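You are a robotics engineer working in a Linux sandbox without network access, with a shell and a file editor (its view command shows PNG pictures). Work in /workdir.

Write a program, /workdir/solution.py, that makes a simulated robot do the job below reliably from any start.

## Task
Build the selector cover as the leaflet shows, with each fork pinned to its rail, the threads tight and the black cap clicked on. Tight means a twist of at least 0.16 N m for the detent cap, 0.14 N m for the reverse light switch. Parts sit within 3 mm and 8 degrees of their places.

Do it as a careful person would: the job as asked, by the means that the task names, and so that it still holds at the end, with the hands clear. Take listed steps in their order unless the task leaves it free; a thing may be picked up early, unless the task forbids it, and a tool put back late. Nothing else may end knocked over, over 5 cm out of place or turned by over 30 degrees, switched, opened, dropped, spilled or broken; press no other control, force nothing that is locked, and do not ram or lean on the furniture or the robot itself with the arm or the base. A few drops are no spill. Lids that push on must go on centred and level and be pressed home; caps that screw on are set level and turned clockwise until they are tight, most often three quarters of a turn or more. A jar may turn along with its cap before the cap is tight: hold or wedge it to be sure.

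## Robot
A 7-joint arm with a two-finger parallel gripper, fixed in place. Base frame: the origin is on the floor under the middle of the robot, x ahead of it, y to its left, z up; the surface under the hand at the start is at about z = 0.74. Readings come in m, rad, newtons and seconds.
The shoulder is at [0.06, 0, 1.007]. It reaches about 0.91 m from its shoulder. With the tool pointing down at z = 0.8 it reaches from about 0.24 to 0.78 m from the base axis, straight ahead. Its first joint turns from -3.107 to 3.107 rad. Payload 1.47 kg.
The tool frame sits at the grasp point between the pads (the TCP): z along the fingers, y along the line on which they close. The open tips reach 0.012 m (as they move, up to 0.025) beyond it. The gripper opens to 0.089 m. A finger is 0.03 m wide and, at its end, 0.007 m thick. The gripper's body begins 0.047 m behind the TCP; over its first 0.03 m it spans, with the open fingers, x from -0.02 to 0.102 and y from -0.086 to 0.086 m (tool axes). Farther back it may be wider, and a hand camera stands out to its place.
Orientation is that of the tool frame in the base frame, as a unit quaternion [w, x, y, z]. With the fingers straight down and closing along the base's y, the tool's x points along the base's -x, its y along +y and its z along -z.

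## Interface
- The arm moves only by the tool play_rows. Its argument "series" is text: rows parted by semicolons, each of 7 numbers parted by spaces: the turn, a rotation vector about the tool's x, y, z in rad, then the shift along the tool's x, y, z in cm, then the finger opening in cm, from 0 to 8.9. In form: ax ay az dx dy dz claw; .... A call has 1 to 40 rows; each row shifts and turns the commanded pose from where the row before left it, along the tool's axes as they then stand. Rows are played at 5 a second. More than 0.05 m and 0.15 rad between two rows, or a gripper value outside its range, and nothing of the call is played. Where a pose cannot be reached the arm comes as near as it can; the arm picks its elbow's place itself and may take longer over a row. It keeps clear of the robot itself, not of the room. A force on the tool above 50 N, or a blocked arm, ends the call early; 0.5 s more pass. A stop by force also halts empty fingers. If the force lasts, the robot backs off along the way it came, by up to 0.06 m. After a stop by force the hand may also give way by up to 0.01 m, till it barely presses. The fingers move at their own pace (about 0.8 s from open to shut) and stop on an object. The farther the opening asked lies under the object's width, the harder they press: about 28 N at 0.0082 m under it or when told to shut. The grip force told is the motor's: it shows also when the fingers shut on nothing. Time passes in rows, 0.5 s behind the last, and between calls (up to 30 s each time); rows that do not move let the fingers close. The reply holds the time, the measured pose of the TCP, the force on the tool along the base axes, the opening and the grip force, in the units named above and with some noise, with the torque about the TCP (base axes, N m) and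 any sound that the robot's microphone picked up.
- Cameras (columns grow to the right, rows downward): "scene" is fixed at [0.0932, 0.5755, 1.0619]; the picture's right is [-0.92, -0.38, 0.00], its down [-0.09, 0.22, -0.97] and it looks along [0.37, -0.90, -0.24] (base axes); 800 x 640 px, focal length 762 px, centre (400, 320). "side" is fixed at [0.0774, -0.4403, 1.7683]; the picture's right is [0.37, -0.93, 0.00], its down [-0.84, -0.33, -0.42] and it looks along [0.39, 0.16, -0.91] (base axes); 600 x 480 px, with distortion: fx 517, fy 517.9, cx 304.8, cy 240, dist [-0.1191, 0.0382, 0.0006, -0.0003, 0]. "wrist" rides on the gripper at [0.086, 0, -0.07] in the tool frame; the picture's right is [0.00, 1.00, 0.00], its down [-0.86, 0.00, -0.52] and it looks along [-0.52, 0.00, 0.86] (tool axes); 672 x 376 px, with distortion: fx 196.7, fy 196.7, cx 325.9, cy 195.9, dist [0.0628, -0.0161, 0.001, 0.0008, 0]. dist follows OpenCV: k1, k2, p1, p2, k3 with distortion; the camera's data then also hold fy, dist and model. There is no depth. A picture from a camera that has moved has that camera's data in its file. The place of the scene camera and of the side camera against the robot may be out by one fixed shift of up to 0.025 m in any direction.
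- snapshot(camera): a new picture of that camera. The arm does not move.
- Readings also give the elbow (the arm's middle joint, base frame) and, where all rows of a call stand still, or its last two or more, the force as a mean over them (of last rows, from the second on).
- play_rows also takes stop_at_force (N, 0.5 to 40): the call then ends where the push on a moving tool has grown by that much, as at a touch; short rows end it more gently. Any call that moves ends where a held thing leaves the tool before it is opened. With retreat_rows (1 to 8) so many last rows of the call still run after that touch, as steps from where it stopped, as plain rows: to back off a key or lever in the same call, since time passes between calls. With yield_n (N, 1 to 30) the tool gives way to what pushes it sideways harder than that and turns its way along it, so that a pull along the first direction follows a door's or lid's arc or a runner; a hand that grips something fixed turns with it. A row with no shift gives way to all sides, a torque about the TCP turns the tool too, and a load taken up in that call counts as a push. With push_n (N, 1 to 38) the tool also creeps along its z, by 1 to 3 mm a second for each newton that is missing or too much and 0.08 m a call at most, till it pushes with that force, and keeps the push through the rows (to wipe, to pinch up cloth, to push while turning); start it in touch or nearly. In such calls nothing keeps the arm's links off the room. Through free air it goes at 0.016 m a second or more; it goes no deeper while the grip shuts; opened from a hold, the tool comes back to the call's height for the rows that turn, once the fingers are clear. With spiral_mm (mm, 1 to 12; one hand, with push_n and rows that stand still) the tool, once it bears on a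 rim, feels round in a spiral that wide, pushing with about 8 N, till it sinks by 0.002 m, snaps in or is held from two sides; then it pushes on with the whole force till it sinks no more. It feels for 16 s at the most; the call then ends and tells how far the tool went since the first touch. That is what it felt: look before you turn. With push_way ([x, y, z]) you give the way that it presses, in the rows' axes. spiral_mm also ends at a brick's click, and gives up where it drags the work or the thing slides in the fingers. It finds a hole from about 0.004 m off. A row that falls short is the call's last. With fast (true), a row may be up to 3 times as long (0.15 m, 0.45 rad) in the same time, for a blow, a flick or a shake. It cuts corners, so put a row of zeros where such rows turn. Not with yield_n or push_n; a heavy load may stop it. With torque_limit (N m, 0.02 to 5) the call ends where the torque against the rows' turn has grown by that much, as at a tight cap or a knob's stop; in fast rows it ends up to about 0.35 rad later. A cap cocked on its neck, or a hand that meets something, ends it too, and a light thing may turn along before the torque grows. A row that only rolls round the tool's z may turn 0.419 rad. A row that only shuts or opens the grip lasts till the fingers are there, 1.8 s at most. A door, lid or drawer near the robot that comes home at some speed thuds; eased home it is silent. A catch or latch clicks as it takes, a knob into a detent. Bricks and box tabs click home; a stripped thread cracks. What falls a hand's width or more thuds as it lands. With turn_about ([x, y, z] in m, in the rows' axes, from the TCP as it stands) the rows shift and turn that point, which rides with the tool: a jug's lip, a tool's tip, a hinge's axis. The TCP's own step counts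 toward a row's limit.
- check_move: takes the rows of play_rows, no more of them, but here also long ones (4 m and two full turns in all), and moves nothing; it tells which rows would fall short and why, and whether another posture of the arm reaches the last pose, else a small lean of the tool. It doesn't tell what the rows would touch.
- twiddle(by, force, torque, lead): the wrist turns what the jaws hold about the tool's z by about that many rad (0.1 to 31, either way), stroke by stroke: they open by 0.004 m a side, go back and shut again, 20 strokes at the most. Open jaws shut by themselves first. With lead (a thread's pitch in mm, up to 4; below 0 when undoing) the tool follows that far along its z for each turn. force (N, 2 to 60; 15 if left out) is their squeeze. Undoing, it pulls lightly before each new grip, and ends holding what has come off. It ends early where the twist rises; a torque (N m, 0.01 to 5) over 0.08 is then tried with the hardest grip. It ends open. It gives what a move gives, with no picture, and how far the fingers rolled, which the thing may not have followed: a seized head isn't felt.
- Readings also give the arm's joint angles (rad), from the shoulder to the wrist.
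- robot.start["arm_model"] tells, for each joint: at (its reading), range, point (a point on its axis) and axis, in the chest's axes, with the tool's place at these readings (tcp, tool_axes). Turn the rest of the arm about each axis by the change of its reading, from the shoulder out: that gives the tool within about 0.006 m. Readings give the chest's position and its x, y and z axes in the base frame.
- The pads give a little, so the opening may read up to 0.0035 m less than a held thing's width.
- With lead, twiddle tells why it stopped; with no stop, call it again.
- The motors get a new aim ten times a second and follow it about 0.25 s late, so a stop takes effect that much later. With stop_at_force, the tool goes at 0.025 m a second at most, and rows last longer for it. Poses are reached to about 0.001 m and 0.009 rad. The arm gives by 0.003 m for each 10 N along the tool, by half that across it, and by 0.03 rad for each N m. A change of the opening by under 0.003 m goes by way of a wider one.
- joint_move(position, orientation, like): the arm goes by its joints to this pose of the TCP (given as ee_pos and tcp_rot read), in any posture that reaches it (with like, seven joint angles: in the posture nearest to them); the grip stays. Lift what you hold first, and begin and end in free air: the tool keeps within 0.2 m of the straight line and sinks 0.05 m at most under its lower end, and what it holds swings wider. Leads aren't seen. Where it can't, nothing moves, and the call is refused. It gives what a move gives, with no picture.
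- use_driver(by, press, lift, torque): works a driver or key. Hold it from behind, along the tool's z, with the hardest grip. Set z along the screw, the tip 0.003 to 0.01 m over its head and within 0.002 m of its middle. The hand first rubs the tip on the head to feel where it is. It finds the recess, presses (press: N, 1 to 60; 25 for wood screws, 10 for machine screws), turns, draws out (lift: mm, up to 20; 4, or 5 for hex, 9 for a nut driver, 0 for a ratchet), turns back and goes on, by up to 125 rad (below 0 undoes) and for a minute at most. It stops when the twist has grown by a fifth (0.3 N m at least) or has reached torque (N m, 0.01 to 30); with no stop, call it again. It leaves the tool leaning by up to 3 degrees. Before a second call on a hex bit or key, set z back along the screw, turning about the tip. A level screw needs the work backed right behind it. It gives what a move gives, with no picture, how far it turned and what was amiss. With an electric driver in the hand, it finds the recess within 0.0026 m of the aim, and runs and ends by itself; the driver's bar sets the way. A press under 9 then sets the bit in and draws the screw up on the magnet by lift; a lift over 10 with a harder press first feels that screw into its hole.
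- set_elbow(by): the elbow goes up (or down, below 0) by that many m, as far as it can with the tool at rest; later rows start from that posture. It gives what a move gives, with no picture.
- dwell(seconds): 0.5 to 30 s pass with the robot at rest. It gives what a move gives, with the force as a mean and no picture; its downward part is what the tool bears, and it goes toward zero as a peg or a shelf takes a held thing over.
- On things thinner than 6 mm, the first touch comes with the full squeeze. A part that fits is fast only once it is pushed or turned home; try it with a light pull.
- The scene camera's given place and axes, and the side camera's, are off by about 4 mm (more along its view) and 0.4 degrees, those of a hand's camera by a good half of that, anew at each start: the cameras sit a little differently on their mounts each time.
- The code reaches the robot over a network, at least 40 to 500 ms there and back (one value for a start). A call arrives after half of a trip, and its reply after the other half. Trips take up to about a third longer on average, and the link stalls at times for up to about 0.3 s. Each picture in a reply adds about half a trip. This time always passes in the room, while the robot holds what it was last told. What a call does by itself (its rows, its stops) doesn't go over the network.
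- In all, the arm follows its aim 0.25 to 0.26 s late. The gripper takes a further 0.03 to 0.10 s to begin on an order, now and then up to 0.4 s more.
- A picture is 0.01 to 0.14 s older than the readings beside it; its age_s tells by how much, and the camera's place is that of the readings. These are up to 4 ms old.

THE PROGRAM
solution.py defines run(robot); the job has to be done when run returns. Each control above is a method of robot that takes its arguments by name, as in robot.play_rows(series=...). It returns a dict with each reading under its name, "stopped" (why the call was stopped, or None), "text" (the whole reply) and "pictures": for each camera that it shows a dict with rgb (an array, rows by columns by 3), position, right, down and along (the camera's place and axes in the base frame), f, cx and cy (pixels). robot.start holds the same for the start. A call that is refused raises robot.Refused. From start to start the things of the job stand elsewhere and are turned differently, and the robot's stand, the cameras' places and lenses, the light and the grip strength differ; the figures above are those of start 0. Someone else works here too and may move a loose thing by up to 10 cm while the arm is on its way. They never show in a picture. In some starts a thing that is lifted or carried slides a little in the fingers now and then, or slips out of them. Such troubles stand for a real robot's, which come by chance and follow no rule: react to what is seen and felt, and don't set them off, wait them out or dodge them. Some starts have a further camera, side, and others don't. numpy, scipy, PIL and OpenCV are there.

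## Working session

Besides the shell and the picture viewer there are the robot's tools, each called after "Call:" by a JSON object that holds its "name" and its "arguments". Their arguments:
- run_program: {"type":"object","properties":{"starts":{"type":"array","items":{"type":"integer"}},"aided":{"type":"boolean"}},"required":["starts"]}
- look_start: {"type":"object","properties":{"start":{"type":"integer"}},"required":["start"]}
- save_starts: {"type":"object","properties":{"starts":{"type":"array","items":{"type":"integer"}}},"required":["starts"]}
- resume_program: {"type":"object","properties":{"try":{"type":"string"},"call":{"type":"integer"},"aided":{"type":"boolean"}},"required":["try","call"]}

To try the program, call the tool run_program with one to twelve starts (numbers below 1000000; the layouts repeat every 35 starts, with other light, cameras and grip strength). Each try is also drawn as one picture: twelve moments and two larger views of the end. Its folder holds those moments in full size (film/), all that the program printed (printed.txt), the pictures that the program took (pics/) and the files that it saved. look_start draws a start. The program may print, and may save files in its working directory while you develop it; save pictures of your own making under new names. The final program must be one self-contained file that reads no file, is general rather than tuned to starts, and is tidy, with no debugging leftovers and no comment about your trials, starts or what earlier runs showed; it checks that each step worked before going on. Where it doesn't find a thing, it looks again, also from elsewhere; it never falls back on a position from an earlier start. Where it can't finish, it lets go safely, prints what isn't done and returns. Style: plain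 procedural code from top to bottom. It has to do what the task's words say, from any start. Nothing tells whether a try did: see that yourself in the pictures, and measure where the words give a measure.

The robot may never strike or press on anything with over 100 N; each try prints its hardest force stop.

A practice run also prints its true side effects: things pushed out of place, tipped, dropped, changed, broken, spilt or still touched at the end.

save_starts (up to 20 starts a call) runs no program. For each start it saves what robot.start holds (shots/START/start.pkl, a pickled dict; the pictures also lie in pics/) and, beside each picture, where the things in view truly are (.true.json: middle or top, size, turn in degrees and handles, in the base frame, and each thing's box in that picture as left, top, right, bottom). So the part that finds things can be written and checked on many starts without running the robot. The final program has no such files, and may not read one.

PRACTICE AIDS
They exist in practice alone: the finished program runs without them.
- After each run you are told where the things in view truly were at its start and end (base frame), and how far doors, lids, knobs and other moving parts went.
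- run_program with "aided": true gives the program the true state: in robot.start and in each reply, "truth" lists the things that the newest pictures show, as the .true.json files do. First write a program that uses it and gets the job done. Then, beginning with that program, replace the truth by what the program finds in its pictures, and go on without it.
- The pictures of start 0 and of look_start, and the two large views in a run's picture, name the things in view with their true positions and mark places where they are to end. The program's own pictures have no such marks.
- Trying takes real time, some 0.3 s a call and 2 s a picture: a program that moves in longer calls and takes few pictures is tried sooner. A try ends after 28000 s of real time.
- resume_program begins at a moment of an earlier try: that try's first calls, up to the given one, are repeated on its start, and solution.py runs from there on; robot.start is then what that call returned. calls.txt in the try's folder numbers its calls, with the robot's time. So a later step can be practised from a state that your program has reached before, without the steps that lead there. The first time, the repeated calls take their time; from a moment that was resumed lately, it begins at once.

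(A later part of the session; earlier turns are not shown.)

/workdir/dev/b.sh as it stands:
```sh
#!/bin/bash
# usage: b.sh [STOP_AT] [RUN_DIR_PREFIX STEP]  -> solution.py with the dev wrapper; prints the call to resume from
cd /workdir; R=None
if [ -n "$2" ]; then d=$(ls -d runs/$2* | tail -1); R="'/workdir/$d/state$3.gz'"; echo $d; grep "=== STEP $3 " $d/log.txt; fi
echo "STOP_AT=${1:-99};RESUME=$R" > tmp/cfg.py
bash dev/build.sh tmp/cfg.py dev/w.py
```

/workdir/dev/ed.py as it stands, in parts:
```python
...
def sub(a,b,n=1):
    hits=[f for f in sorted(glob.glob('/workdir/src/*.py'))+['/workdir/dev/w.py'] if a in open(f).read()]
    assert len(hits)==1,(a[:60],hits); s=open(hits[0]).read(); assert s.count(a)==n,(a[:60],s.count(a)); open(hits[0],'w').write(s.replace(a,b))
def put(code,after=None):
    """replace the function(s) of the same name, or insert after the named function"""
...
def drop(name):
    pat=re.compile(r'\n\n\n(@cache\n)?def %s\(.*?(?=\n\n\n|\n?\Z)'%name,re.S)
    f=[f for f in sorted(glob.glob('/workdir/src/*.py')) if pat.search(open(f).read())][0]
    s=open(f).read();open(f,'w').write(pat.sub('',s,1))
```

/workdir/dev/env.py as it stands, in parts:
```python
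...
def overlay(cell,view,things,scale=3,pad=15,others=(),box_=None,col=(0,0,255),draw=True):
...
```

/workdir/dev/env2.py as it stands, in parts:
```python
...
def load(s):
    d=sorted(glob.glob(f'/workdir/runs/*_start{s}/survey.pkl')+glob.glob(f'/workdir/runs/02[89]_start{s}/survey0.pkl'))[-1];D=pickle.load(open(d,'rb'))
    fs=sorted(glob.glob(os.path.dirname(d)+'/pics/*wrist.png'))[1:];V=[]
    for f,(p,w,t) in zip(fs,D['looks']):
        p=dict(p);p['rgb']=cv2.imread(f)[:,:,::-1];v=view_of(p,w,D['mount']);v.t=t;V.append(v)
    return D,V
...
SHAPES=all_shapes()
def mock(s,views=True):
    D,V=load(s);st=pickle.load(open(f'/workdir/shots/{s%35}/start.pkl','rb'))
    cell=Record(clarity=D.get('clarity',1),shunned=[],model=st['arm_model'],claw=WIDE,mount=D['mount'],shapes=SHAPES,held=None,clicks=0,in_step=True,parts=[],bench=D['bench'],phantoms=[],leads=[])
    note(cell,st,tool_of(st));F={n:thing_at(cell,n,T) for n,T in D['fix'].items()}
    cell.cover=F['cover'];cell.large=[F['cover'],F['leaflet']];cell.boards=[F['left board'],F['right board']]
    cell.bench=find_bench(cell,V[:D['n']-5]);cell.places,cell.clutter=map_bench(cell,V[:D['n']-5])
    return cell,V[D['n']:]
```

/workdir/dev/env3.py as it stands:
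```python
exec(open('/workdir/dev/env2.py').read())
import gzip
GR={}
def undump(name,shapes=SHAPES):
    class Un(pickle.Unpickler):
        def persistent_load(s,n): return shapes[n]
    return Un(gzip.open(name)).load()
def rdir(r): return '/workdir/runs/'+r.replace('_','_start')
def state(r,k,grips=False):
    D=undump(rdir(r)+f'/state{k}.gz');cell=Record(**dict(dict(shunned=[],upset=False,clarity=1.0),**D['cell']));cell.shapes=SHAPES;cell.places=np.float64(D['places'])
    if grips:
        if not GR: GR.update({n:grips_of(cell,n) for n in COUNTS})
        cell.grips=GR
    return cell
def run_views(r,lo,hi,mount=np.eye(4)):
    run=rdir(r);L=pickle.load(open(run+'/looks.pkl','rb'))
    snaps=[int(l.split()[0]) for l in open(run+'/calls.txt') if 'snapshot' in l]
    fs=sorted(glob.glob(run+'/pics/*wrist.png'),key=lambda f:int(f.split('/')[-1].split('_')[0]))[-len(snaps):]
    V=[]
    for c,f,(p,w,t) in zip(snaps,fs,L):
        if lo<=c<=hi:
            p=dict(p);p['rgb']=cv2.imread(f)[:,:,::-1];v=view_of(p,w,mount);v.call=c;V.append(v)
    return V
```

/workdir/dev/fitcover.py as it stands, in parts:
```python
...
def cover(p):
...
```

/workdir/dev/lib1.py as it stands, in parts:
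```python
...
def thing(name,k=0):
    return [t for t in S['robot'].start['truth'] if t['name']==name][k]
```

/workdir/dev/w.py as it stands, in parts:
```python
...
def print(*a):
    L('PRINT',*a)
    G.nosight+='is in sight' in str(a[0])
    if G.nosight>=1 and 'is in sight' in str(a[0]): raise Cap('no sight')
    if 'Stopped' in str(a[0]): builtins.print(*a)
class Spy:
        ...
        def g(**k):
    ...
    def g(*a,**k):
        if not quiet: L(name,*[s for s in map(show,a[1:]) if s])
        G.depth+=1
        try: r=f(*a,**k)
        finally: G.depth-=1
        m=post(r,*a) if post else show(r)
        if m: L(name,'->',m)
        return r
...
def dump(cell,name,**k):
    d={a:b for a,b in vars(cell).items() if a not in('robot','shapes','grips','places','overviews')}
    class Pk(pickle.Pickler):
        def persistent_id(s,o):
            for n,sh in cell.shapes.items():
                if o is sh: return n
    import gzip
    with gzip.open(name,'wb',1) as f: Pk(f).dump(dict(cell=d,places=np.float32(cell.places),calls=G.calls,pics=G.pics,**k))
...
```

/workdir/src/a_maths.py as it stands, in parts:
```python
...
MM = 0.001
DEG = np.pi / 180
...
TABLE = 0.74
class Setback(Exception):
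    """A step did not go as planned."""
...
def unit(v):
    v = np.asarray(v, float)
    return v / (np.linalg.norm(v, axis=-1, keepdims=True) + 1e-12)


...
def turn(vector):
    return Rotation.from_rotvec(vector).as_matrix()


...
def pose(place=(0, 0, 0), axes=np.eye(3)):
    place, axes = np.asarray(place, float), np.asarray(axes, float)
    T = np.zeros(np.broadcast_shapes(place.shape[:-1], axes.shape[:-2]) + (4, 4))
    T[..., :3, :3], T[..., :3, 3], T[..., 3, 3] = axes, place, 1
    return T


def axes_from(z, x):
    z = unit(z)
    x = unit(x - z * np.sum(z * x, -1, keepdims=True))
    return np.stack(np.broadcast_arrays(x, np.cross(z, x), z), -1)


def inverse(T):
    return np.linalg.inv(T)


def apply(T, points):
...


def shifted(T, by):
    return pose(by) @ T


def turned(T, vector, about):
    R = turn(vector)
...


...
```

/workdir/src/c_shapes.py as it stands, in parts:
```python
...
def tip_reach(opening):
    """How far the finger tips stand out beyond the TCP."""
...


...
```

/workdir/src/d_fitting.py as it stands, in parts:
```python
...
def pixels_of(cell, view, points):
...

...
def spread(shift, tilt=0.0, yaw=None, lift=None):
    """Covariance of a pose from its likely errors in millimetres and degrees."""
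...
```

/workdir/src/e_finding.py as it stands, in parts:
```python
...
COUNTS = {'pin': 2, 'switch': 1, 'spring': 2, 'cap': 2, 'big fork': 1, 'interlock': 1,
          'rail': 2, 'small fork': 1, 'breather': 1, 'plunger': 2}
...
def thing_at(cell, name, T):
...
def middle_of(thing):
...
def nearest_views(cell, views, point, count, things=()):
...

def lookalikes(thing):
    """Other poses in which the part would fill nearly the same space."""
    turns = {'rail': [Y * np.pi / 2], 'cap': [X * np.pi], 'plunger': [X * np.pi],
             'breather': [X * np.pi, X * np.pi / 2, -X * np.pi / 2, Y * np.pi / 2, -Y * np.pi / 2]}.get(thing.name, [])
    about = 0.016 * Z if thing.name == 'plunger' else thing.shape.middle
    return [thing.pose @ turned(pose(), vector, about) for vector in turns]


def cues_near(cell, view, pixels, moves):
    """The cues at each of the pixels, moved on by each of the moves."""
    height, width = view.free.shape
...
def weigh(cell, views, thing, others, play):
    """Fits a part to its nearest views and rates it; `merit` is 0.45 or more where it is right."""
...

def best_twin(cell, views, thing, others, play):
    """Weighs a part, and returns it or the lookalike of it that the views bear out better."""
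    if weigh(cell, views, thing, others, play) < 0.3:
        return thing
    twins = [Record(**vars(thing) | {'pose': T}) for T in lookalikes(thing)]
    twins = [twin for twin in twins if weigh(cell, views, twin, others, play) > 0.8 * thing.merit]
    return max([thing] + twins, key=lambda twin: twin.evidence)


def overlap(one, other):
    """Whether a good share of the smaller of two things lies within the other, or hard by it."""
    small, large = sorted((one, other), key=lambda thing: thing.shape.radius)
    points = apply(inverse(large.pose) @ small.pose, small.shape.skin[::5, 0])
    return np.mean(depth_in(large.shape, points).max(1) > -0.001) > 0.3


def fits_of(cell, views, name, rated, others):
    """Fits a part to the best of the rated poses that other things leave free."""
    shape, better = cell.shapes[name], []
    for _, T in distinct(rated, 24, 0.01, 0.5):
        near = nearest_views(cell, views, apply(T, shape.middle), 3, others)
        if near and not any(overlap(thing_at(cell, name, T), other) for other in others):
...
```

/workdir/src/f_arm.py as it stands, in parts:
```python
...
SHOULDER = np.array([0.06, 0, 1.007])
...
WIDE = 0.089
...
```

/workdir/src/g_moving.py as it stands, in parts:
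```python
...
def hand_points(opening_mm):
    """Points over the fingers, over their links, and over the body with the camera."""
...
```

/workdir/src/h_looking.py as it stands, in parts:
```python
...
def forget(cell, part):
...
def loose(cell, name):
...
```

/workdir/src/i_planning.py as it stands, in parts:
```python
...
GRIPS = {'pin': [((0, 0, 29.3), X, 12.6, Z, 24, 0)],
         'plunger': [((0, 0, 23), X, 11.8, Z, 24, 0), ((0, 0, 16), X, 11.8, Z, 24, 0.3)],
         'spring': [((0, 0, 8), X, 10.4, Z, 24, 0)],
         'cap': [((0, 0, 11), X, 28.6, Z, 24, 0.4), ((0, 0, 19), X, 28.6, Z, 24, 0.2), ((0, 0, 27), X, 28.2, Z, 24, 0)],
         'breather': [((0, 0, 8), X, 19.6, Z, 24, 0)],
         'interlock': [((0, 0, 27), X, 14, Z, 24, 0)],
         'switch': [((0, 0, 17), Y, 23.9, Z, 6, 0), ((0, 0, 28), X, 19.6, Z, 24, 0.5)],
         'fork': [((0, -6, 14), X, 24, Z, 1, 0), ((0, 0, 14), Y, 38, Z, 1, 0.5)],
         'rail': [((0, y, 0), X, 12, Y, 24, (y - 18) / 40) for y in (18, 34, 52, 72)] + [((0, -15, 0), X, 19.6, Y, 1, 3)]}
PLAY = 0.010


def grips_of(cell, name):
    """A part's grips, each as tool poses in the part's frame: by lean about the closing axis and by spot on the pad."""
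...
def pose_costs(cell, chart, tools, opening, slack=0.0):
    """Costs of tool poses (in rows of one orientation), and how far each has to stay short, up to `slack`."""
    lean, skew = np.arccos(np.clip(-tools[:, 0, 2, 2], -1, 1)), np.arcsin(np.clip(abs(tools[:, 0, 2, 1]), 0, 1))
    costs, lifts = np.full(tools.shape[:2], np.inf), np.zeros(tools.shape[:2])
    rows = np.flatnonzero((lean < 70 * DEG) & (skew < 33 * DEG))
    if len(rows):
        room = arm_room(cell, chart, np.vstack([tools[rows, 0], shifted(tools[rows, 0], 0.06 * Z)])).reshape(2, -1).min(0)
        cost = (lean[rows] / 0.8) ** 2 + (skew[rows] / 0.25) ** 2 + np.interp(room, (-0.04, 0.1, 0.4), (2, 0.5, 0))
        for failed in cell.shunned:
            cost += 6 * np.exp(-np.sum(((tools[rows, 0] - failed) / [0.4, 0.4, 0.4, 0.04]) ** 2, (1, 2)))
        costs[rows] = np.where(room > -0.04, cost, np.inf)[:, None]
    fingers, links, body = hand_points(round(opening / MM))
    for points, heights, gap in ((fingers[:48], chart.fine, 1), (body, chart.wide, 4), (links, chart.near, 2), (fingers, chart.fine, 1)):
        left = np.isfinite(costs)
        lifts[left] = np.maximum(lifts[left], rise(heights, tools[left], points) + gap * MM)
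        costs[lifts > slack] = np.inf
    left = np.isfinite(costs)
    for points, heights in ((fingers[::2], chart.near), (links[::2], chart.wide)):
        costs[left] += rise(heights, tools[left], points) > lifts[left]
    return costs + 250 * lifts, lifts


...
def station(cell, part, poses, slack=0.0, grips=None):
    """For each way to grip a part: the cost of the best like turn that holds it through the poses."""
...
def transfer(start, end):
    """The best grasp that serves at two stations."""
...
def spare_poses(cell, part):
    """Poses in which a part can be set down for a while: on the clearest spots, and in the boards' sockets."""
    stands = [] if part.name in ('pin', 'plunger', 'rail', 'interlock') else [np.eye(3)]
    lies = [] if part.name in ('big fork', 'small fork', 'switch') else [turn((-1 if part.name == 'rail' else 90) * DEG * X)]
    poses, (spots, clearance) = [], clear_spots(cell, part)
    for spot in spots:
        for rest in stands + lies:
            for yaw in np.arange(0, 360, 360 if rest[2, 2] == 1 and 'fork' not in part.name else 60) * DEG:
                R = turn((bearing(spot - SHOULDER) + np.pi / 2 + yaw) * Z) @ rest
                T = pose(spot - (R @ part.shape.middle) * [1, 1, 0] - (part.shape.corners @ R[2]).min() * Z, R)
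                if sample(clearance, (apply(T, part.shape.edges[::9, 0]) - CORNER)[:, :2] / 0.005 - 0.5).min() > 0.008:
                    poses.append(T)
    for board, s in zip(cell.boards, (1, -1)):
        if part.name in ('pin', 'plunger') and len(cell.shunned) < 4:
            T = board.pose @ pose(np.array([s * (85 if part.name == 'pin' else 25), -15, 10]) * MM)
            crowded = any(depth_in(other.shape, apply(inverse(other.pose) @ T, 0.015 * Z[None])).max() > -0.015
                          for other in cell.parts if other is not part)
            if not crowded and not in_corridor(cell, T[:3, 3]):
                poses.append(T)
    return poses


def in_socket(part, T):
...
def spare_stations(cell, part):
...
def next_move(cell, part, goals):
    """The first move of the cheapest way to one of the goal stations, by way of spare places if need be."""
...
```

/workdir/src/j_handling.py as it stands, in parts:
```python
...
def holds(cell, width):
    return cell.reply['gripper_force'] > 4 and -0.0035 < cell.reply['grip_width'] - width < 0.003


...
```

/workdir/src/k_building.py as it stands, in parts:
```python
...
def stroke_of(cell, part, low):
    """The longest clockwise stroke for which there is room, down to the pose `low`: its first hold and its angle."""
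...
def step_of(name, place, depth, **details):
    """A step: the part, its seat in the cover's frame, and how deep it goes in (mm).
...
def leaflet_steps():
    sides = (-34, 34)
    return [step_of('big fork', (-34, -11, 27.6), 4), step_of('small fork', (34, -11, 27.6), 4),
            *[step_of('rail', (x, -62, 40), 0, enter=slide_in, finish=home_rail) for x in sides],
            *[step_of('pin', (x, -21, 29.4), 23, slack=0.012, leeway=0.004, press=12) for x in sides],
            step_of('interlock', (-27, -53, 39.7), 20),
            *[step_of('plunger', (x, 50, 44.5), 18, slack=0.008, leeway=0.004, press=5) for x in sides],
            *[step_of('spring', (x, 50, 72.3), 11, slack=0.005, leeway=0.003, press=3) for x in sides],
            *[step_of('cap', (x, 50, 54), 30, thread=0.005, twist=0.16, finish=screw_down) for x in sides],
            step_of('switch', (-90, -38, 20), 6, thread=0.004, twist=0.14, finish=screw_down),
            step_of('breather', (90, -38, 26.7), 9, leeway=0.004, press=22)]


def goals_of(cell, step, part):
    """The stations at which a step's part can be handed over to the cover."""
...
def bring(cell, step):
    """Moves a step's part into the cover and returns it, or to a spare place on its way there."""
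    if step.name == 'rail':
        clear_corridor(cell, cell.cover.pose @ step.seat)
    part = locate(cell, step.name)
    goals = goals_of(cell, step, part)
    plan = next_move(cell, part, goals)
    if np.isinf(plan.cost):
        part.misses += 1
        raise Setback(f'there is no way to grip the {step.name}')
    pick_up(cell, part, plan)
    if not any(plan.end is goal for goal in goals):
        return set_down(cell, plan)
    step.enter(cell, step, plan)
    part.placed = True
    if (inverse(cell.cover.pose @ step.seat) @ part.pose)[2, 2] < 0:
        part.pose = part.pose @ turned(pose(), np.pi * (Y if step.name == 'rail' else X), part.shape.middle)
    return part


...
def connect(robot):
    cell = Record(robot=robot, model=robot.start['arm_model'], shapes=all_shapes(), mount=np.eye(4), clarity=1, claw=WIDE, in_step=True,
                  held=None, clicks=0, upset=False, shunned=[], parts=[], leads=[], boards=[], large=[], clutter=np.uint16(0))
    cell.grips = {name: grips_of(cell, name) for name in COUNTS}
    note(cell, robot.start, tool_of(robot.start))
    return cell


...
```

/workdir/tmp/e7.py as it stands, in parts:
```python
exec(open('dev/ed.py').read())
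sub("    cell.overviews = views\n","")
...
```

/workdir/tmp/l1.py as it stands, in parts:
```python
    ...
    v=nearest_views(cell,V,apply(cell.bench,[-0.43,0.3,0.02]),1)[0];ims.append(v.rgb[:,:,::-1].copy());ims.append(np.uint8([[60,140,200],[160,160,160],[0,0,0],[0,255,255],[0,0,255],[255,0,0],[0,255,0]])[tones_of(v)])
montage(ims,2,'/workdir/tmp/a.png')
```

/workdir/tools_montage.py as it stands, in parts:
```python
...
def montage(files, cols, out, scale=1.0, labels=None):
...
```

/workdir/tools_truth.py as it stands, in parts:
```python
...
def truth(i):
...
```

```bash
cd /workdir && ls tmp/found | tr '\n' ' '; mkdir -p tmp/cells; cat > dev/mkcells.py <<'EOF'
exec(open('/workdir/dev/env2.py').read())
import gzip
for s in map(int,sys.argv[1:]):
    if not os.path.exists(f'/workdir/tmp/found/{s}.pkl'): continue
    cell,V=mock(s)
    d=dict(fix={t.name:t.pose for t in cell.large+cell.boards},bench=cell.bench,clutter=cell.clutter,mount=cell.mount,model=cell.model)
    pickle.dump(d,gzip.open(f'/workdir/tmp/cells/{s}.gz','wb',1))
EOF
(python dev/mkcells.py $(seq 0 17) & python dev/mkcells.py $(seq 18 34); wait); ls tmp/cells | wc -l
cat > dev/env4.py <<'EOF'
exec(open('/workdir/dev/env3.py').read())
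def plan_cell(s):
    d=pickle.load(gzip.open(f'/workdir/tmp/cells/{s}.gz'))
    cell=Record(clarity=1,shunned=[],model=d['model'],claw=WIDE,mount=d['mount'],shapes=SHAPES,held=None,parts=[],bench=d['bench'],leads=[],clutter=d['clutter'])
    F={n:thing_at(cell,n,T) for n,T in d['fix'].items()}
    cell.cover=F['cover'];cell.large=[F['cover'],F['leaflet']];cell.boards=[F['left board'],F['right board']]
    for n,T,m in pickle.load(open(f'/workdir/tmp/found/{s}.pkl','rb')):
        cell.parts.append(thing_at(cell,n,T));cell.parts[-1].merit=m
    if not GR: GR.update({n:grips_of(cell,n) for n in COUNTS})
    cell.grips=GR
    return cell
def tiltof(T): return np.arccos(np.clip(T[2,2],-1,1))/DEG
def rad(p): return np.linalg.norm((middle_of(p)-SHOULDER)[:2])
def desc(p): return '%s(t%.0f r%.2f)'%(p.name,tiltof(p.pose),rad(p))
EOF
cat > dev/t7.py <<'EOF'
exec(open('/workdir/dev/env4.py').read())
for s in map(int,sys.argv[1:]):
    if not os.path.exists(f'/workdir/tmp/cells/{s}.gz'): continue
    cell=plan_cell(s);t0=time.time();msg=[];moves=0
    for step in leaflet_steps():
        seat=cell.cover.pose@step.seat
        if step.name=='rail':
            for part in [p for p in cell.parts if not p.placed]:
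                x, y, z = apply(inverse(seat) @ part.pose, part.shape.edges[:, 0]).T
                if np.any((z > -0.014) & (y > -0.17) & (y < 0) & (abs(x) < np.where(y > -0.13, 0.03, 0.016))):
                    start = station(cell, part, [part.pose])
                    plan = min((transfer(start, spare) for spare in spare_stations(cell, part)), key=lambda plan: plan.cost, default=None)
                    if not plan or np.isinf(plan.cost): msg.append('CORRIDOR-FAIL '+desc(part));forget(cell,part)
                    else:
                        moves+=1
                        if plan.cost>5: msg.append('clear %s %.1f'%(desc(part),plan.cost))
                        part.pose=plan.goal
        if not loose(cell,step.name):
            cell.parts.append(thing_at(cell,step.name,seat));cell.parts[-1].placed=True;continue
        part=loose(cell,step.name)[0];d0=desc(part);trail=[]
        for k in range(5):
            goals=goals_of(cell,step,part);plan=next_move(cell,part,goals)
            if np.isinf(plan.cost):
                st=station(cell,part,[part.pose])
                trail.append('FAIL(start %d goal %d)'%(np.isfinite(st.costs).sum(),sum(np.isfinite(g.costs).sum() for g in goals)));break
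            moves+=1;tool=part.pose@plan.hold;tool2=plan.goal@plan.hold
            trail.append('%.1f[%.0f>%.0f%s]'%(plan.cost,180-tiltof(tool),180-tiltof(tool2),' l%.0f'%(plan.lift*1000) if plan.lift>0.0005 else ''))
            if any(plan.end is g for g in goals): break
            part.pose=plan.goal
        if len(trail)>1 or 'FAIL' in trail[0] or plan.cost>4: msg.append(d0+' '+' '.join(trail))
        part.pose=seat;part.placed=True
        if step.thread:
            try:
                h,a=stroke_of(cell,part,seat)
                if a<80*DEG: msg.append('stroke %s %.0f'%(part.name,a/DEG))
            except Setback: msg.append('STROKE-FAIL '+part.name)
    print(s,'moves',moves,'t %.0f'%(time.time()-t0),'|',' | '.join(msg),flush=True)
EOF
(python dev/t7.py $(seq 0 16) > tmp/p1.txt & python dev/t7.py $(seq 17 34) > tmp/p2.txt; wait); cat tmp/p1.txt tmp/p2.txt
```

```text
0.pkl 1.pkl 10.pkl 11.pkl 12.pkl 13.pkl 14.pkl 15.pkl 16.pkl 17.pkl 18.pkl 19.pkl 2.pkl 20.pkl 21.pkl 22.pkl 23.pkl 26.pkl 27.pkl 28.pkl 29.pkl 3.pkl 30.pkl 31.pkl 32.pkl 33.pkl 34.pkl 4.pkl 5.pkl 6.pkl 7.pkl 8.pkl 9.pkl 33
0 moves 17 t 24 | pin(t92 r0.22) 7.2[47>45] 0.2[0>0] | stroke switch 60
1 moves 16 t 20 | 
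2 moves 15 t 15 | stroke switch 60
3 moves 17 t 17 | big fork(t72 r0.67) 8.1[12>60] 0.5[0>0] | rail(t175 r0.84) 10.6[29>41] | stroke switch 60
4 moves 17 t 25 | small fork(t0 r0.81) 6.8[30>30] 0.5[0>0]
5 moves 15 t 12 | pin(t82 r0.72) 5.1[52>30 l10] | stroke switch 60
6 moves 17 t 18 | pin(t91 r0.37) 5.9[46>45] 0.2[0>0] | stroke switch 60
7 moves 17 t 20 | stroke switch 60
8 moves 17 t 26 | pin(t90 r0.67) 5.7[45>45] 0.2[0>0] | stroke switch 60
9 moves 16 t 17 | small fork(t1 r0.77) 7.1[30>30] 0.5[0>0] | stroke switch 60
10 moves 17 t 22 | spring(t18 r0.60) FAIL(start 0 goal 618) | stroke switch 60
11 moves 15 t 16 | pin(t86 r0.74) 5.8[56>30 l12] | stroke switch 60
12 moves 15 t 18 | big fork(t0 r0.74) 5.6[15>15] 0.5[0>0] | pin(t90 r0.67) 5.3[60>30 l9] | stroke switch 60 | breather(t179 r0.56) FAIL(start 70 goal 228)
13 moves 16 t 25 | pin(t87 r0.49) 10.4[3>0] 6.1[60>30 l12] | switch(t88 r0.77) FAIL(start 0 goal 346) | stroke switch 60
14 moves 18 t 21 | big fork(t72 r0.40) 7.5[27>45] 0.5[0>0] | pin(t88 r0.67) 8.8[2>0] 6.1[45>45 l8]
15 moves 15 t 20 | plunger(t98 r0.74) 10.4[7>15] 4.8[60>30 l6] | switch(t89 r0.48) FAIL(start 16 goal 346) | stroke switch 60
16 moves 17 t 17 | big fork(t72 r0.41) 7.3[42>30] 0.5[0>0] | pin(t87 r0.67) 9.2[3>0] 5.9[45>45] 0.2[0>0]
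17 moves 16 t 28 | cap(t92 r0.76) 5.6[13>15] 1.9[45>45] | stroke switch 60
18 moves 15 t 16 | stroke switch 60
19 moves 18 t 22 | pin(t82 r0.71) 9.6[8>0] 5.9[45>45] 0.2[0>0] | stroke switch 60
20 moves 17 t 21 | pin(t89 r0.64) 5.8[44>45] 0.2[0>0] | stroke switch 60
21 moves 15 t 16 | pin(t90 r0.53) 6.2[30>60] 0.2[0>0] | stroke switch 60
22 moves 18 t 29 | pin(t86 r0.28) 9.3[4>0] 5.9[45>45 l8] | pin(t83 r0.51) 5.7[38>45] 0.2[0>0] | cap(t92 r0.64) 4.9[2>0] 1.9[45>45] | stroke switch 60
23 moves 15 t 16 | interlock(t90 r0.44) FAIL(start 0 goal 164) | stroke switch 60
26 moves 14 t 15 | switch(t90 r0.56) FAIL(start 16 goal 342) | stroke switch 60
27 moves 16 t 18 | stroke switch 60
28 moves 15 t 12 | stroke switch 60
29 moves 17 t 24 | pin(t88 r0.38) 6.2[28>60] 0.2[0>0] | cap(t92 r0.72) 5.1[13>15] 1.9[45>45] | stroke switch 60
30 moves 15 t 19 | small fork(t0 r0.64) 5.1[15>15] 0.5[0>0] | rail(t178 r0.72) 5.7[47>45] | stroke switch 60 | breather(t179 r0.44) FAIL(start 69 goal 228)
31 moves 17 t 32 | pin(t90 r0.65) 8.6[0>0] 5.9[45>45] 0.2[0>0] | stroke switch 60
32 moves 14 t 15 | pin(t87 r0.56) FAIL(start 0 goal 268) | interlock(t90 r0.58) FAIL(start 0 goal 206)
33 moves 18 t 22 | big fork(t0 r0.41) 3.9[15>15] 0.5[0>0] | rail(t177 r0.58) 6.4[2>1] 2.3[31>30] | pin(t87 r0.49) 5.8[42>45] 0.2[0>0] | pin(t84 r0.55) 5.2[54>30 l10] | stroke switch 60
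34 moves 18 t 26 | spring(t99 r0.25) 7.6[24>15] 2.9[45>45] | cap(t92 r0.70) 5.1[13>15] 1.9[45>45] | stroke switch 60
```

```bash
cd /workdir && cat > dev/t8.py <<'EOF'
exec(open('/workdir/dev/env4.py').read())
ims=[];lab=[]
for a in sys.argv[1:]:
    s,name=a.split(':');s=int(s);name=name.replace('_',' ')
    cell=plan_cell(s);D,V=load(s);V=V[D['n']:]
    ps=[p for p in cell.parts if p.name==name]
    p=min(ps,key=lambda p:np.isfinite(station(cell,p,[p.pose]).costs).sum()) if len(ps)>1 else ps[0]
    print(a,desc(p),(p.pose[:3,3]*1000).round(1),'low',(apply(p.pose,p.shape.corners)[:,2].min()-TABLE)*1000)
    for v in nearest_views(cell,V,middle_of(p),2,cell.large):
        px=pixels_of(cell,v,middle_of(p));x,y=np.clip(px-60,0,[672-120,376-120]).astype(int)
        ims.append(overlay(cell,v,[p],2,box_=(x,y,x+120,y+120)));lab.append(a)
montage(ims,6,'/workdir/tmp/a.png',labels=lab)
EOF
python dev/t8.py 10:spring 12:breather 30:breather 13:switch 15:switch 26:switch 23:interlock 32:pin 32:interlock 3:rail 4:interlock 28:cap
```

```text
10:spring spring(t18 r0.60) [143.1 594.2 749.7] low 8.548267508159068
12:breather breather(t179 r0.56) [605.3 104.  754.9] low 0.19207803906307053
30:breather breather(t179 r0.44) [496.2  19.5 754.8] low 0.054186516968868226
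13:switch switch(t88 r0.77) [802.5 143.7 751.4] low -0.3954262006314879
15:switch switch(t89 r0.48) [441.6 308.2 751.5] low -0.17790991973387627
26:switch switch(t90 r0.56) [609.5  99.5 762.2] low 10.17813058933248
23:interlock interlock(t90 r0.44) [482.9 192.9 757.2] low 10.122128366686578
32:pin pin(t87 r0.56) [293.4 522.8 754.8] low 9.869043881077122
32:interlock interlock(t90 r0.58) [494.3 426.  747. ] low 0.0665776015041919
3:rail rail(t175 r0.84) [ 852.9 -135.4  756.7] low -0.31332027476849156
4:interlock interlock(t90 r0.73) [534.5 573.9 747.2] low 0.10780252531361612
28:cap cap(t1 r0.83) [ 877.3 -165.5  740. ] low -0.2227992817815938
```

View /workdir/tmp/a.png

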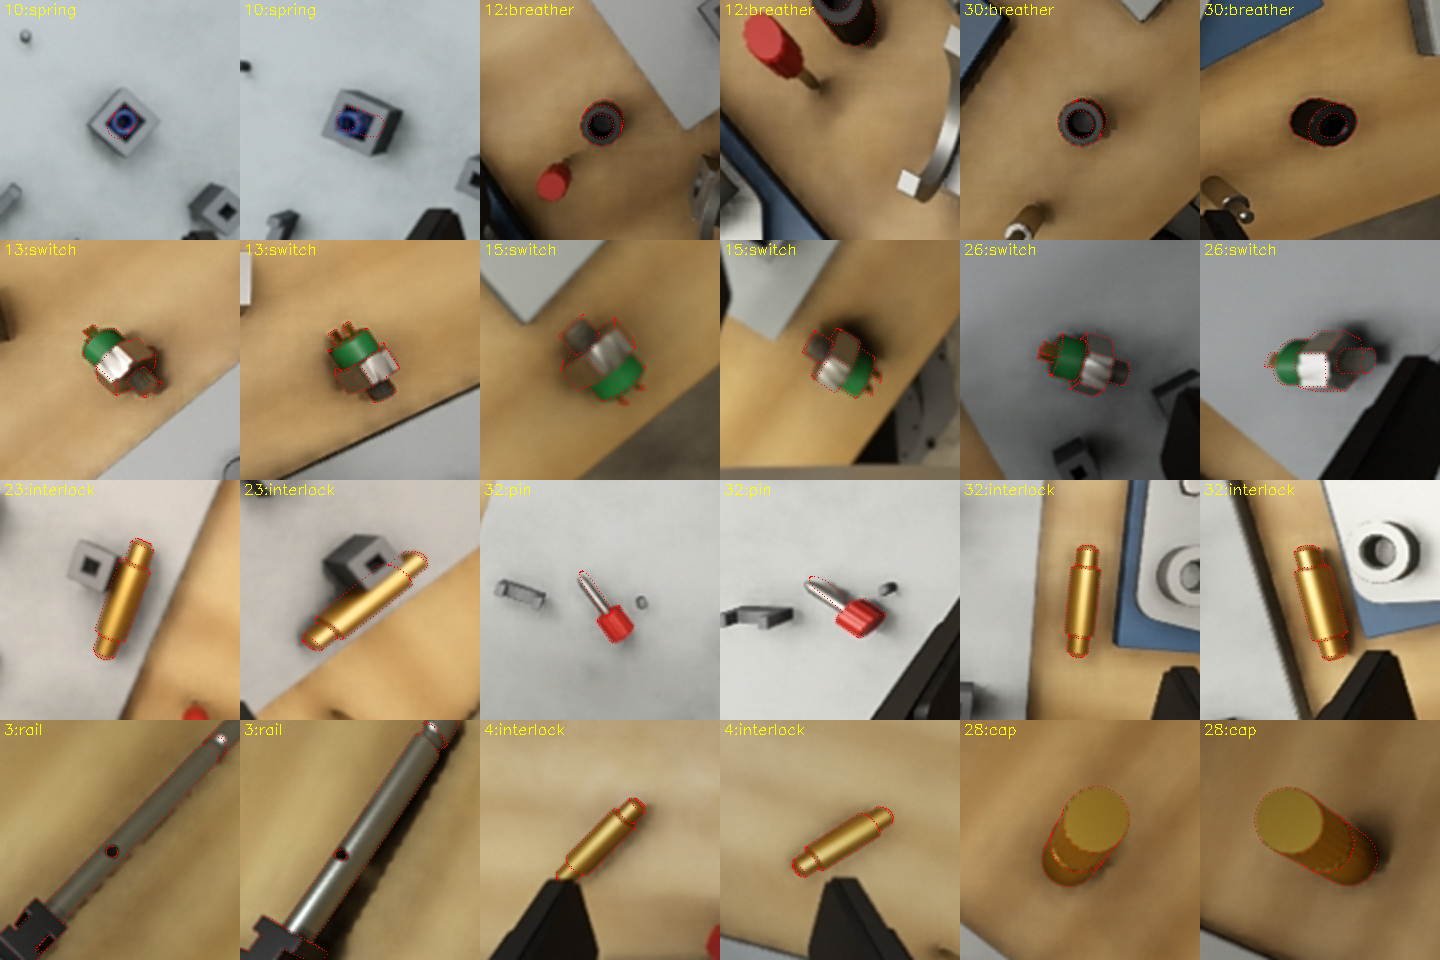

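```bash
cd /workdir && cat > tmp/q.py <<'EOF'
exec(open('/workdir/dev/env4.py').read())
import collections
H=collections.defaultdict(list)
for s in range(35):
    for t in truth(s):
        n=NAMES.get(t['name'])
        if n and n!='cover': H[n].append((round(t.get('tilt',0)),s))
        if (s,n) in((10,'spring'),(23,'interlock'),(32,'pin'),(32,'interlock'),(25,'spring'),(4,'interlock')): print(s,n,t['centre'],t['size'],t.get('tilt'))
for n,v in H.items(): print(n,len(v),sum(a==0 for a,_ in v),sorted(x for x in v if x[0]>0))
EOF
python tmp/q.py
```

```text
4 interlock [0.508, 0.573, 0.747] [0.054, 0.014, 0.014] 0
10 spring [0.142, 0.596, 0.758] [0.011, 0.011, 0.016] 0
10 spring [0.643, 0.094, 0.748] [0.011, 0.011, 0.016] 0
23 interlock [0.456, 0.192, 0.757] [0.054, 0.014, 0.014] 0
25 spring [0.403, 0.455, 0.758] [0.011, 0.011, 0.016] 0
25 spring [0.879, 0.144, 0.748] [0.011, 0.011, 0.016] 0
32 pin [0.296, 0.505, 0.756] [0.013, 0.013, 0.035] 90
32 pin [0.853, 0.154, 0.757] [0.013, 0.013, 0.035] 0
32 interlock [0.475, 0.407, 0.747] [0.054, 0.014, 0.014] 166
big fork 35 29 [(20, 26), (64, 13), (65, 8), (72, 3), (72, 14), (72, 16)]
rail 70 6 [(1, 0), (1, 0), (1, 4), (1, 4), (1, 5), (1, 5), (1, 6), (1, 7), (1, 8), (1, 8), (1, 12), (1, 13), (1, 14), (1, 16), (1, 18), (1, 20), (1, 21), (1, 24), (1, 24), (1, 27), (1, 28), (1, 28), (1, 30), (1, 32), (1, 33), (2, 1), (2, 2), (2, 11), (2, 15), (2, 31), (2, 34), (2, 34), (3, 26), (3, 27), (4, 1), (4, 2), (4, 7), (5, 3), (5, 3), (5, 11), (5, 16), (5, 22), (5, 30), (6, 9), (6, 12), (6, 17), (6, 19), (6, 19), (6, 20), (6, 21), (6, 22), (6, 23), (6, 25), (6, 33), (83, 10), (90, 6), (90, 9), (90, 10), (90, 13), (90, 14), (90, 25), (90, 26), (90, 29), (90, 31)]
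pin 70 49 [(50, 13), (90, 0), (90, 5), (90, 6), (90, 8), (90, 11), (90, 12), (90, 13), (90, 14), (90, 16), (90, 19), (90, 20), (90, 21), (90, 22), (90, 22), (90, 24), (90, 29), (90, 31), (90, 32), (90, 33), (90, 33)]
plunger 70 69 [(90, 15)]
spring 70 65 [(90, 0), (90, 7), (90, 19), (90, 29), (90, 34)]
small fork 35 33 [(19, 28), (20, 17)]
interlock 35 33 [(51, 28), (166, 32)]
cap 70 60 [(91, 5), (91, 9), (91, 10), (91, 16), (91, 17), (91, 19), (91, 22), (91, 24), (91, 29), (91, 34)]
switch 35 32 [(90, 13), (90, 15), (90, 26)]
breather 35 30 [(35, 14), (35, 15), (36, 4), (180, 12), (180, 30)]
```

```bash
cd /workdir && cp -r src tmp/src_bak5 && cat > tmp/e.py <<'EOF'
exec(open('dev/ed.py').read())
sub("""         'breather': [((0, 0, 8), X, 19.6, Z, 24, 0)],""","""         'breather': [((0, 0, 8), X, 19.6, Z, 24, 0), ((0, 0, 2.5), X, 19.6, Z, 24, 1), ((0, 0, 12), X, 19.6, Z, 24, 1)],""")
sub("""((0, 0, 17), Y, 23.9, Z, 6, 0), ((0, 0, 28), X, 19.6, Z, 24, 0.5)],""","""((0, 0, 17), Y, 23.9, Z, 6, 0), ((0, 0, 17), X, 27.2, Z, 6, 2), ((0, 0, 28), X, 19.6, Z, 24, 0.5)],""")
sub("""PLAY = 0.010
""","""# Grips that only serve to fetch a part out of a tight place: heights on its axis with the widths there, and its length.
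ODD_GRIPS = {'pin': ([(13, 4.6)], None), 'plunger': ([(9, 11.8), (34, 5.8)], None), 'spring': ([(15.3, 10.4), (0.7, 10.4)], 16),
             'cap': ([(3, 28.6), (35, 28)], 38), 'breather': ([], 14.5), 'switch': ([(5, 11)], None),
             'interlock': ([(15, 14), (39, 14), (5, 10), (49, 10)], 54)}
PLAY = 0.010
""")
put('''
def grip_of(shape, point, closing, width, axis, turns, cost):
    """A grip as tool poses in the part's frame: by lean about the closing axis and by spot on the pad."""
    point, width, skin = np.array(point) * MM, width * MM, shape.skin[::2, 0]
    side, depth = np.array([(u, d) for u in (0, -5, 5, -9, 9, -12, 12) for d in (5, 2, 3.5, 7, 10)]).T
    ahead = X if closing[2] else -Z
    leans = turn(np.outer(np.arange(24) * 15 * DEG, closing)) @ axes_from(ahead, np.cross(closing, ahead))
    if turns == 1 or closing @ axis:
        leans = np.concatenate([leans, leans @ turn(np.pi * Z)])
    spots = np.outer(side * MM, X) + np.outer(tip_reach(width) - depth * MM, Z)
    holds = pose(point - (leans @ spots.T).transpose(0, 2, 1), leans[:, None])
    proud = skin[abs((skin - point) @ closing) > width / 2 + 0.0008]
    x, _, z = np.moveaxis((proud - holds[:, :, None, :3, 3]) @ holds[..., :3, :3], -1, 0)
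    fouls = ((abs(x) < 0.016) & (z < tip_reach(width) + 0.0005)).any(-1)
    costs = cost + 0.8 * (side / 12) ** 2 + np.interp(depth, (2, 3.5, 5, 7), (2, 0.5, 0.15, 0)) + np.where(fouls, np.inf, 0)
    return Record(holds=holds, costs=costs, width=width, axis=axis, turns=turns, closing=closing)


def odd_grips(part):
    across, length = ODD_GRIPS.get(part.name, ([], None))
    grips = [grip_of(part.shape, (0, 0, height), X, width, Z, 24, 0) for height, width in across]
    return grips + [grip_of(part.shape, (0, 0, length / 2), Z, length, Z, 24, 0) for length in [length] if length]
''',after='grips_of')
drop('grips_of')
sub("cell.grips = {name: grips_of(cell, name) for name in COUNTS}","cell.grips = {name: [grip_of(cell.shapes[name], *grip) for grip in GRIPS[name.split()[-1]]] for name in COUNTS}")
sub("""    fingers, links, body = hand_points(round(opening / MM))
    for points""","""    fingers, links, body = hand_points(round(opening / MM))
    fingers = fingers + max(0, tip_reach(opening - PLAY) - tip_reach(opening)) * Z
    for points""")
sub("lies = [] if part.name in ('big fork', 'small fork', 'switch') else","lies = [] if 'fork' in part.name else")
put('''
def spare_stations(cell, part, grips=None):
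    return [station(cell, part, [T], 0.005 if in_socket(part, T) else 0.003, grips) for T in spare_poses(cell, part)]


def next_move(cell, part, goals):
    """The first move of the cheapest way to one of the goal stations, by way of spare places if need be."""
    start = station(cell, part, [part.pose])
    moves = [transfer(start, goal) for goal in goals]
    for move in moves:
        move.cost += 6 * ('fork' in part.name and part.pose[2, 2] < np.cos(6 * DEG))
    if 5 < min(move.cost for move in moves) and np.isfinite(start.costs).any():
        spares = spare_stations(cell, part)
        onward = np.array([3 + min(np.min(spare.costs + goal.costs) for goal in goals) for spare in spares])
        links = np.array([[3 + np.min(one.costs + other.costs) for other in spares] for one in spares])
        for spare, rest, row in zip(spares, onward, links):
            moves.append(transfer(start, spare))
            moves[-1].cost += min(rest, np.min(row + onward))
    return min(moves, key=lambda move: move.cost)


def way_out(cell, part):
    """A move to a spare place, by any grip at all."""
    for grips in [cell.grips[part.name]] + [[grip] for grip in odd_grips(part)]:
        start = station(cell, part, [part.pose], grips=grips)
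        if np.isfinite(start.costs).any():
            moves = [transfer(start, spare) for spare in spare_stations(cell, part, grips)]
            if any(np.isfinite(move.cost) for move in moves):
                return min(moves, key=lambda move: move.cost)
    part.misses += 1
    raise Setback(f'there is no way to grip the {part.name}')
''',after='next_move')
sub("""            start = station(cell, part, [part.pose])
            plan = min((transfer(start, spare) for spare in spare_stations(cell, part)), key=lambda plan: plan.cost, default=None)
            if not plan or np.isinf(plan.cost):
                raise Setback(f'the {part.name} cannot be taken out of the way of the rail')
""","""            plan = way_out(cell, part)
""")
sub("""    plan = next_move(cell, part, goals)
    if np.isinf(plan.cost):
        part.misses += 1
        raise Setback(f'there is no way to grip the {step.name}')
""","""    if all(np.isinf(goal.costs).all() for goal in goals):
        raise Setback(f'there is no room to put the {step.name} in')
    plan = next_move(cell, part, goals)
    if np.isinf(plan.cost):
        plan = way_out(cell, part)
""")
put('''
def best_twin(cell, views, thing, others, play):
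    """Weighs a part, and returns it or the lookalike of it that the views bear out better."""
    if weigh(cell, views, thing, others, play) < 0.3:
        return thing
    twins = [Record(**vars(thing) | {'pose': T}) for T in lookalikes(thing)]
    twins = [twin for twin in twins if weigh(cell, views, twin, others, play) > 0.8 * thing.merit]
    return stood_up(cell, views, max([thing] + twins, key=lambda twin: twin.evidence), others)


def stood_up(cell, views, thing, others):
    """The part standing squarely on the bench or a board, if the views bear that out nearly as well."""
    axis = thing.pose[:3, 2] * np.sign(thing.pose[2, 2])
    T = turned(thing.pose, unit(np.cross(axis, Z)) * np.arccos(min(axis[2], 1)), middle_of(thing))
    low = apply(T, thing.shape.corners)[:, 2].min() - TABLE
    sink = min(low, low - 0.01, key=abs)
    if thing.name == 'rail' or axis[2] < np.cos(25 * DEG) or abs(sink) > 0.003:
        return thing
    square = Record(**vars(thing) | {'pose': shifted(T, -sink * Z)})
    return square if weigh(cell, views, square, others, spread(1.5, 0, 3, 0)) > 0.87 * thing.merit else thing
''',after='best_twin')
sub("step_of('big fork', (-34, -11, 27.6), 4), step_of('small fork', (34, -11, 27.6), 4),","step_of('big fork', (-34, -11, 27.6), 4, leeway=0.0022), step_of('small fork', (34, -11, 27.6), 4, leeway=0.0022),")
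sub("-0.0035 < cell.reply['grip_width'] - width < 0.003","-0.0062 < cell.reply['grip_width'] - width < 0.003")
EOF
python tmp/e.py; sed -i 's/GR.update({n:grips_of(cell,n) for n in COUNTS})/GR.update({name: [grip_of(SHAPES[name], *grip) for grip in GRIPS[name.split()[-1]]] for name in COUNTS})/' dev/env3.py dev/env4.py
python - <<'EOF'
s=open('/workdir/dev/t7.py').read()
a=s.index("                    start = station");b=s.index("                    else:\n")
s=s[:a]+"""                    try: plan=way_out(cell,part)
                    except Setback: plan=None
                    if not plan: msg.append('CORRIDOR-FAIL '+desc(part));forget(cell,part)
"""+s[b:]
s=s.replace("""            if np.isinf(plan.cost):
                st""","""            if np.isinf(plan.cost):
                try: plan=way_out(cell,part);trail.append('OUT w%.0f'%(plan.width*1000))
                except Setback: pass
            if np.isinf(plan.cost):
                st""").replace("if a<80*DEG","if a<50*DEG")
s=s.replace("    cell=plan_cell(s);","    cell=plan_cell(s)\n    for p in cell.parts:\n        if p.name=='spring' and tiltof(p.pose)<25: p.pose=pose([*middle_of(p)[:2],0.7495 if middle_of(p)[2]>0.753 else 0.7395])\n    ")
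open('/workdir/dev/t7.py','w').write(s)
EOF
(python dev/t7.py 10 12 13 15 17 > tmp/p1.txt & python dev/t7.py 23 26 30 32 28 > tmp/p2.txt; wait); cat tmp/p1.txt tmp/p2.txt
```

```text
10 moves 19 t 32 | spring(t0 r0.60) OUT w10 4.7[45>45] 0.2[0>0]
12 moves 17 t 30 | big fork(t0 r0.74) 5.6[15>15] 0.5[0>0] | pin(t90 r0.67) 5.3[60>30 l9] | breather(t179 r0.56) 9.0[29>60] 2.2[45>45]
13 moves 20 t 46 | big fork(t64 r0.60) 4.6[34>30] 0.5[0>0] | pin(t87 r0.49) 10.2[3>0] 6.0[45>45] 0.2[0>0] | switch(t88 r0.77) 8.8[17>15] 4.1[45>45]
15 moves 16 t 25 | plunger(t98 r0.74) 10.4[7>15] 4.7[60>30 l6] | switch(t89 r0.48) 4.0[44>45]
17 moves 17 t 29 | small fork(t20 r0.64) 3.7[5>15] 0.5[0>0] | cap(t92 r0.76) 5.7[13>15] 2.1[45>45]
23 moves 17 t 27 | interlock(t90 r0.44) OUT w14 0.6[0>0] 0.2[0>0]
26 moves 16 t 29 | big fork(t20 r0.59) 3.7[5>15] 0.5[0>0] | switch(t90 r0.56) 5.4[30>60]
30 moves 17 t 32 | small fork(t0 r0.64) 5.1[15>15] 0.5[0>0] | rail(t178 r0.72) 5.7[47>45] | breather(t179 r0.44) 9.0[29>60] 2.2[45>45]
32 moves 18 t 40 | pin(t87 r0.56) OUT w5 1.5[12>15] 6.9[30>60 l10] | interlock(t90 r0.58) OUT w54 0.7[10>0] 0.2[0>0]
28 moves 16 t 20 | small fork(t19 r0.57) 3.7[4>15] 0.5[0>0]
```

```bash
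cd /workdir && cat > tmp/e.py <<'EOF'
exec(open('dev/ed.py').read())
sub("[(15.3, 10.4), (0.7, 10.4)]","[(15.6, 10.4), (0.4, 10.4)]")
put('''
def lookalikes(thing):
    """Other poses in which the part would fill nearly the same space."""
    if thing.name == 'rail':
        return [thing.pose @ pose(y * MM * Y, turn(roll * Y)) for y in (0, -6, 6) for roll in (0, np.pi / 2)][1:]
    turns = {'cap': [X * np.pi], 'plunger': [X * np.pi],
             'breather': [X * np.pi, X * np.pi / 2, -X * np.pi / 2, Y * np.pi / 2, -Y * np.pi / 2]}.get(thing.name, [])
    about = 0.016 * Z if thing.name == 'plunger' else thing.shape.middle
    return [thing.pose @ turned(pose(), vector, about) for vector in turns]
''')
EOF
python tmp/e.py; (python dev/t5.py 10 17 23 14 > tmp/p1.txt & python dev/t5.py 26 34 12 28 > tmp/p2.txt; wait); cat tmp/p1.txt tmp/p2.txt; python dev/t7.py 10; bash dev/b.sh
```

```text
10 moves 19 t 29 | spring(t0 r0.60) OUT w10 3.0[15>15] 0.2[0>0]
built 2199 lines
/workdir/dev/t5.py:13: RuntimeWarning: invalid value encountered in arccos
  tilt=np.arccos(th.pose[2,2])/DEG if th else 0
Traceback (most recent call last):
  File "/workdir/dev/t5.py", line 18, in <module>
    msg.append('\n    %s tilt %d/%d d %.0f m %.2f | true m %.2f'%(name,t['tilt'],tilt,d*1000,th.merit if th else 0,u.merit))
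               ~~~~~~~~~~~~~~~~~~~~~~~~~~~~~~~~~~~~~~~~~~~~~~~~~^~~~~~~~~~~~~~~~~~~~~~~~~~~~~~~~~~~~~~~~~~~~~~~~~~~~~~~~~~~
ValueError: cannot convert float NaN to integer
/workdir/dev/t5.py:13: RuntimeWarning: invalid value encountered in arccos
  tilt=np.arccos(th.pose[2,2])/DEG if th else 0
Traceback (most recent call last):
  File "/workdir/dev/t5.py", line 18, in <module>
    msg.append('\n    %s tilt %d/%d d %.0f m %.2f | true m %.2f'%(name,t['tilt'],tilt,d*1000,th.merit if th else 0,u.merit))
               ~~~~~~~~~~~~~~~~~~~~~~~~~~~~~~~~~~~~~~~~~~~~~~~~~^~~~~~~~~~~~~~~~~~~~~~~~~~~~~~~~~~~~~~~~~~~~~~~~~~~~~~~~~~~
ValueError: cannot convert float NaN to integer
```

```bash
cd /workdir && sed -i 's/np.arccos(th.pose\[2,2\])/np.arccos(np.clip(th.pose[2,2],-1,1))/' dev/t5.py; grep -n "arccos\|arcsin" src/*.py | cut -c1-170; (python dev/t5.py 10 17 23 14 > tmp/p1.txt & python dev/t5.py 26 34 12 28 > tmp/p2.txt; wait); cat tmp/p1.txt tmp/p2.txt
```

```text
src/e_finding.py:342:    T = turned(thing.pose, unit(np.cross(axis, Z)) * np.arccos(min(axis[2], 1)), middle_of(thing))
src/i_planning.py:47:    lean, skew = np.arccos(np.clip(-tools[:, 0, 2, 2], -1, 1)), np.arcsin(np.clip(abs(tools[:, 0, 2, 1]), 0, 1))
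10 26 t 26.8 left 32 low [('switch', 0.49), ('spring', 0.43)] 
17 25 t 24.9 left 28 low [('rail', 0.45)] 
    rail tilt 6/177 d 5 m 0.45 | true m 0.48
23 30 t 21.3 left 35 low [('rail', 0.49)] 
    rail tilt 0/3 d 5 m 0.49 | true m 0.63
14 25 t 20.6 left 33 low [('switch', 0.49), ('plunger', 0.45)] 
26 27 t 23.8 left 38 low [('rail', 0.47), ('rail', 0.38)] 
    rail tilt 3/91 d 3 m 0.38 | true m 0.62
34 26 t 27.5 left 25 low [('switch', 0.49), ('spring', 0.44), ('rail', 0.45), ('plunger', 0.46)] 
    rail tilt 2/3 d 5 m 0.45 | true m 0.59
12 21 t 16.7 left 32 low [] 
    small fork tilt 0/0 d 1000 m 0.00 | true m 0.39
28 23 t 21.5 left 20 low [('switch', 0.46), ('small fork', 0.43)] 
```

```bash
cd /workdir && cat > tmp/q.py <<'EOF'
exec(open('/workdir/dev/env4.py').read())
ims=[];lab=[]
for s in (17,23,34,26):
    cell=plan_cell(s);D,V=load(s);V=V[D['n']:];cell.clarity=D.get('clarity',1)
    p=min([p for p in cell.parts if p.name=='rail'],key=lambda p:p.merit)
    t=min([t for t in truth(s) if t['name']=='selector rail'],key=lambda t:np.linalg.norm(t['centre']-middle_of(p)))
    print(s,desc(p),'err in rail frame',(np.array(t['centre'])-middle_of(p))@p.pose[:3,:3]*1000,'pitch',np.arcsin(p.pose[2,1])/DEG,'z',middle_of(p)[2],t['centre'][2],t['size'])
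    for v in nearest_views(cell,V,middle_of(p),2,cell.large):
        px=pixels_of(cell,v,middle_of(p));x,y=np.clip(px-110,0,[672-220,376-220]).astype(int)
        ims.append(overlay(cell,v,[p],2,box_=(x,y,x+220,y+220)));lab.append(str(s))
montage(ims,4,'/workdir/tmp/a.png',labels=lab)
EOF
python tmp/q.py
```

```text
17 rail(t178 r0.60) err in rail frame [-0.3128 -0.5036 -5.0158] pitch 1.1778017262494622 z 0.7520100224696619 0.757 [0.02, 0.155, 0.018]
23 rail(t3 r0.55) err in rail frame [-3.09    0.3773  4.2036] pitch -3.0195191805832207 z 0.7588779656245126 0.763 [0.02, 0.155, 0.018]
34 rail(t3 r0.46) err in rail frame [-1.1776  0.4095  4.9493] pitch -2.8645245287802963 z 0.7570980210551876 0.762 [0.02, 0.155, 0.018]
26 rail(t92 r0.55) err in rail frame [-2.4541 -0.9328 -1.7292] pitch 1.595965288290758 z 0.76152638495021 0.764 [0.02, 0.155, 0.018]
```

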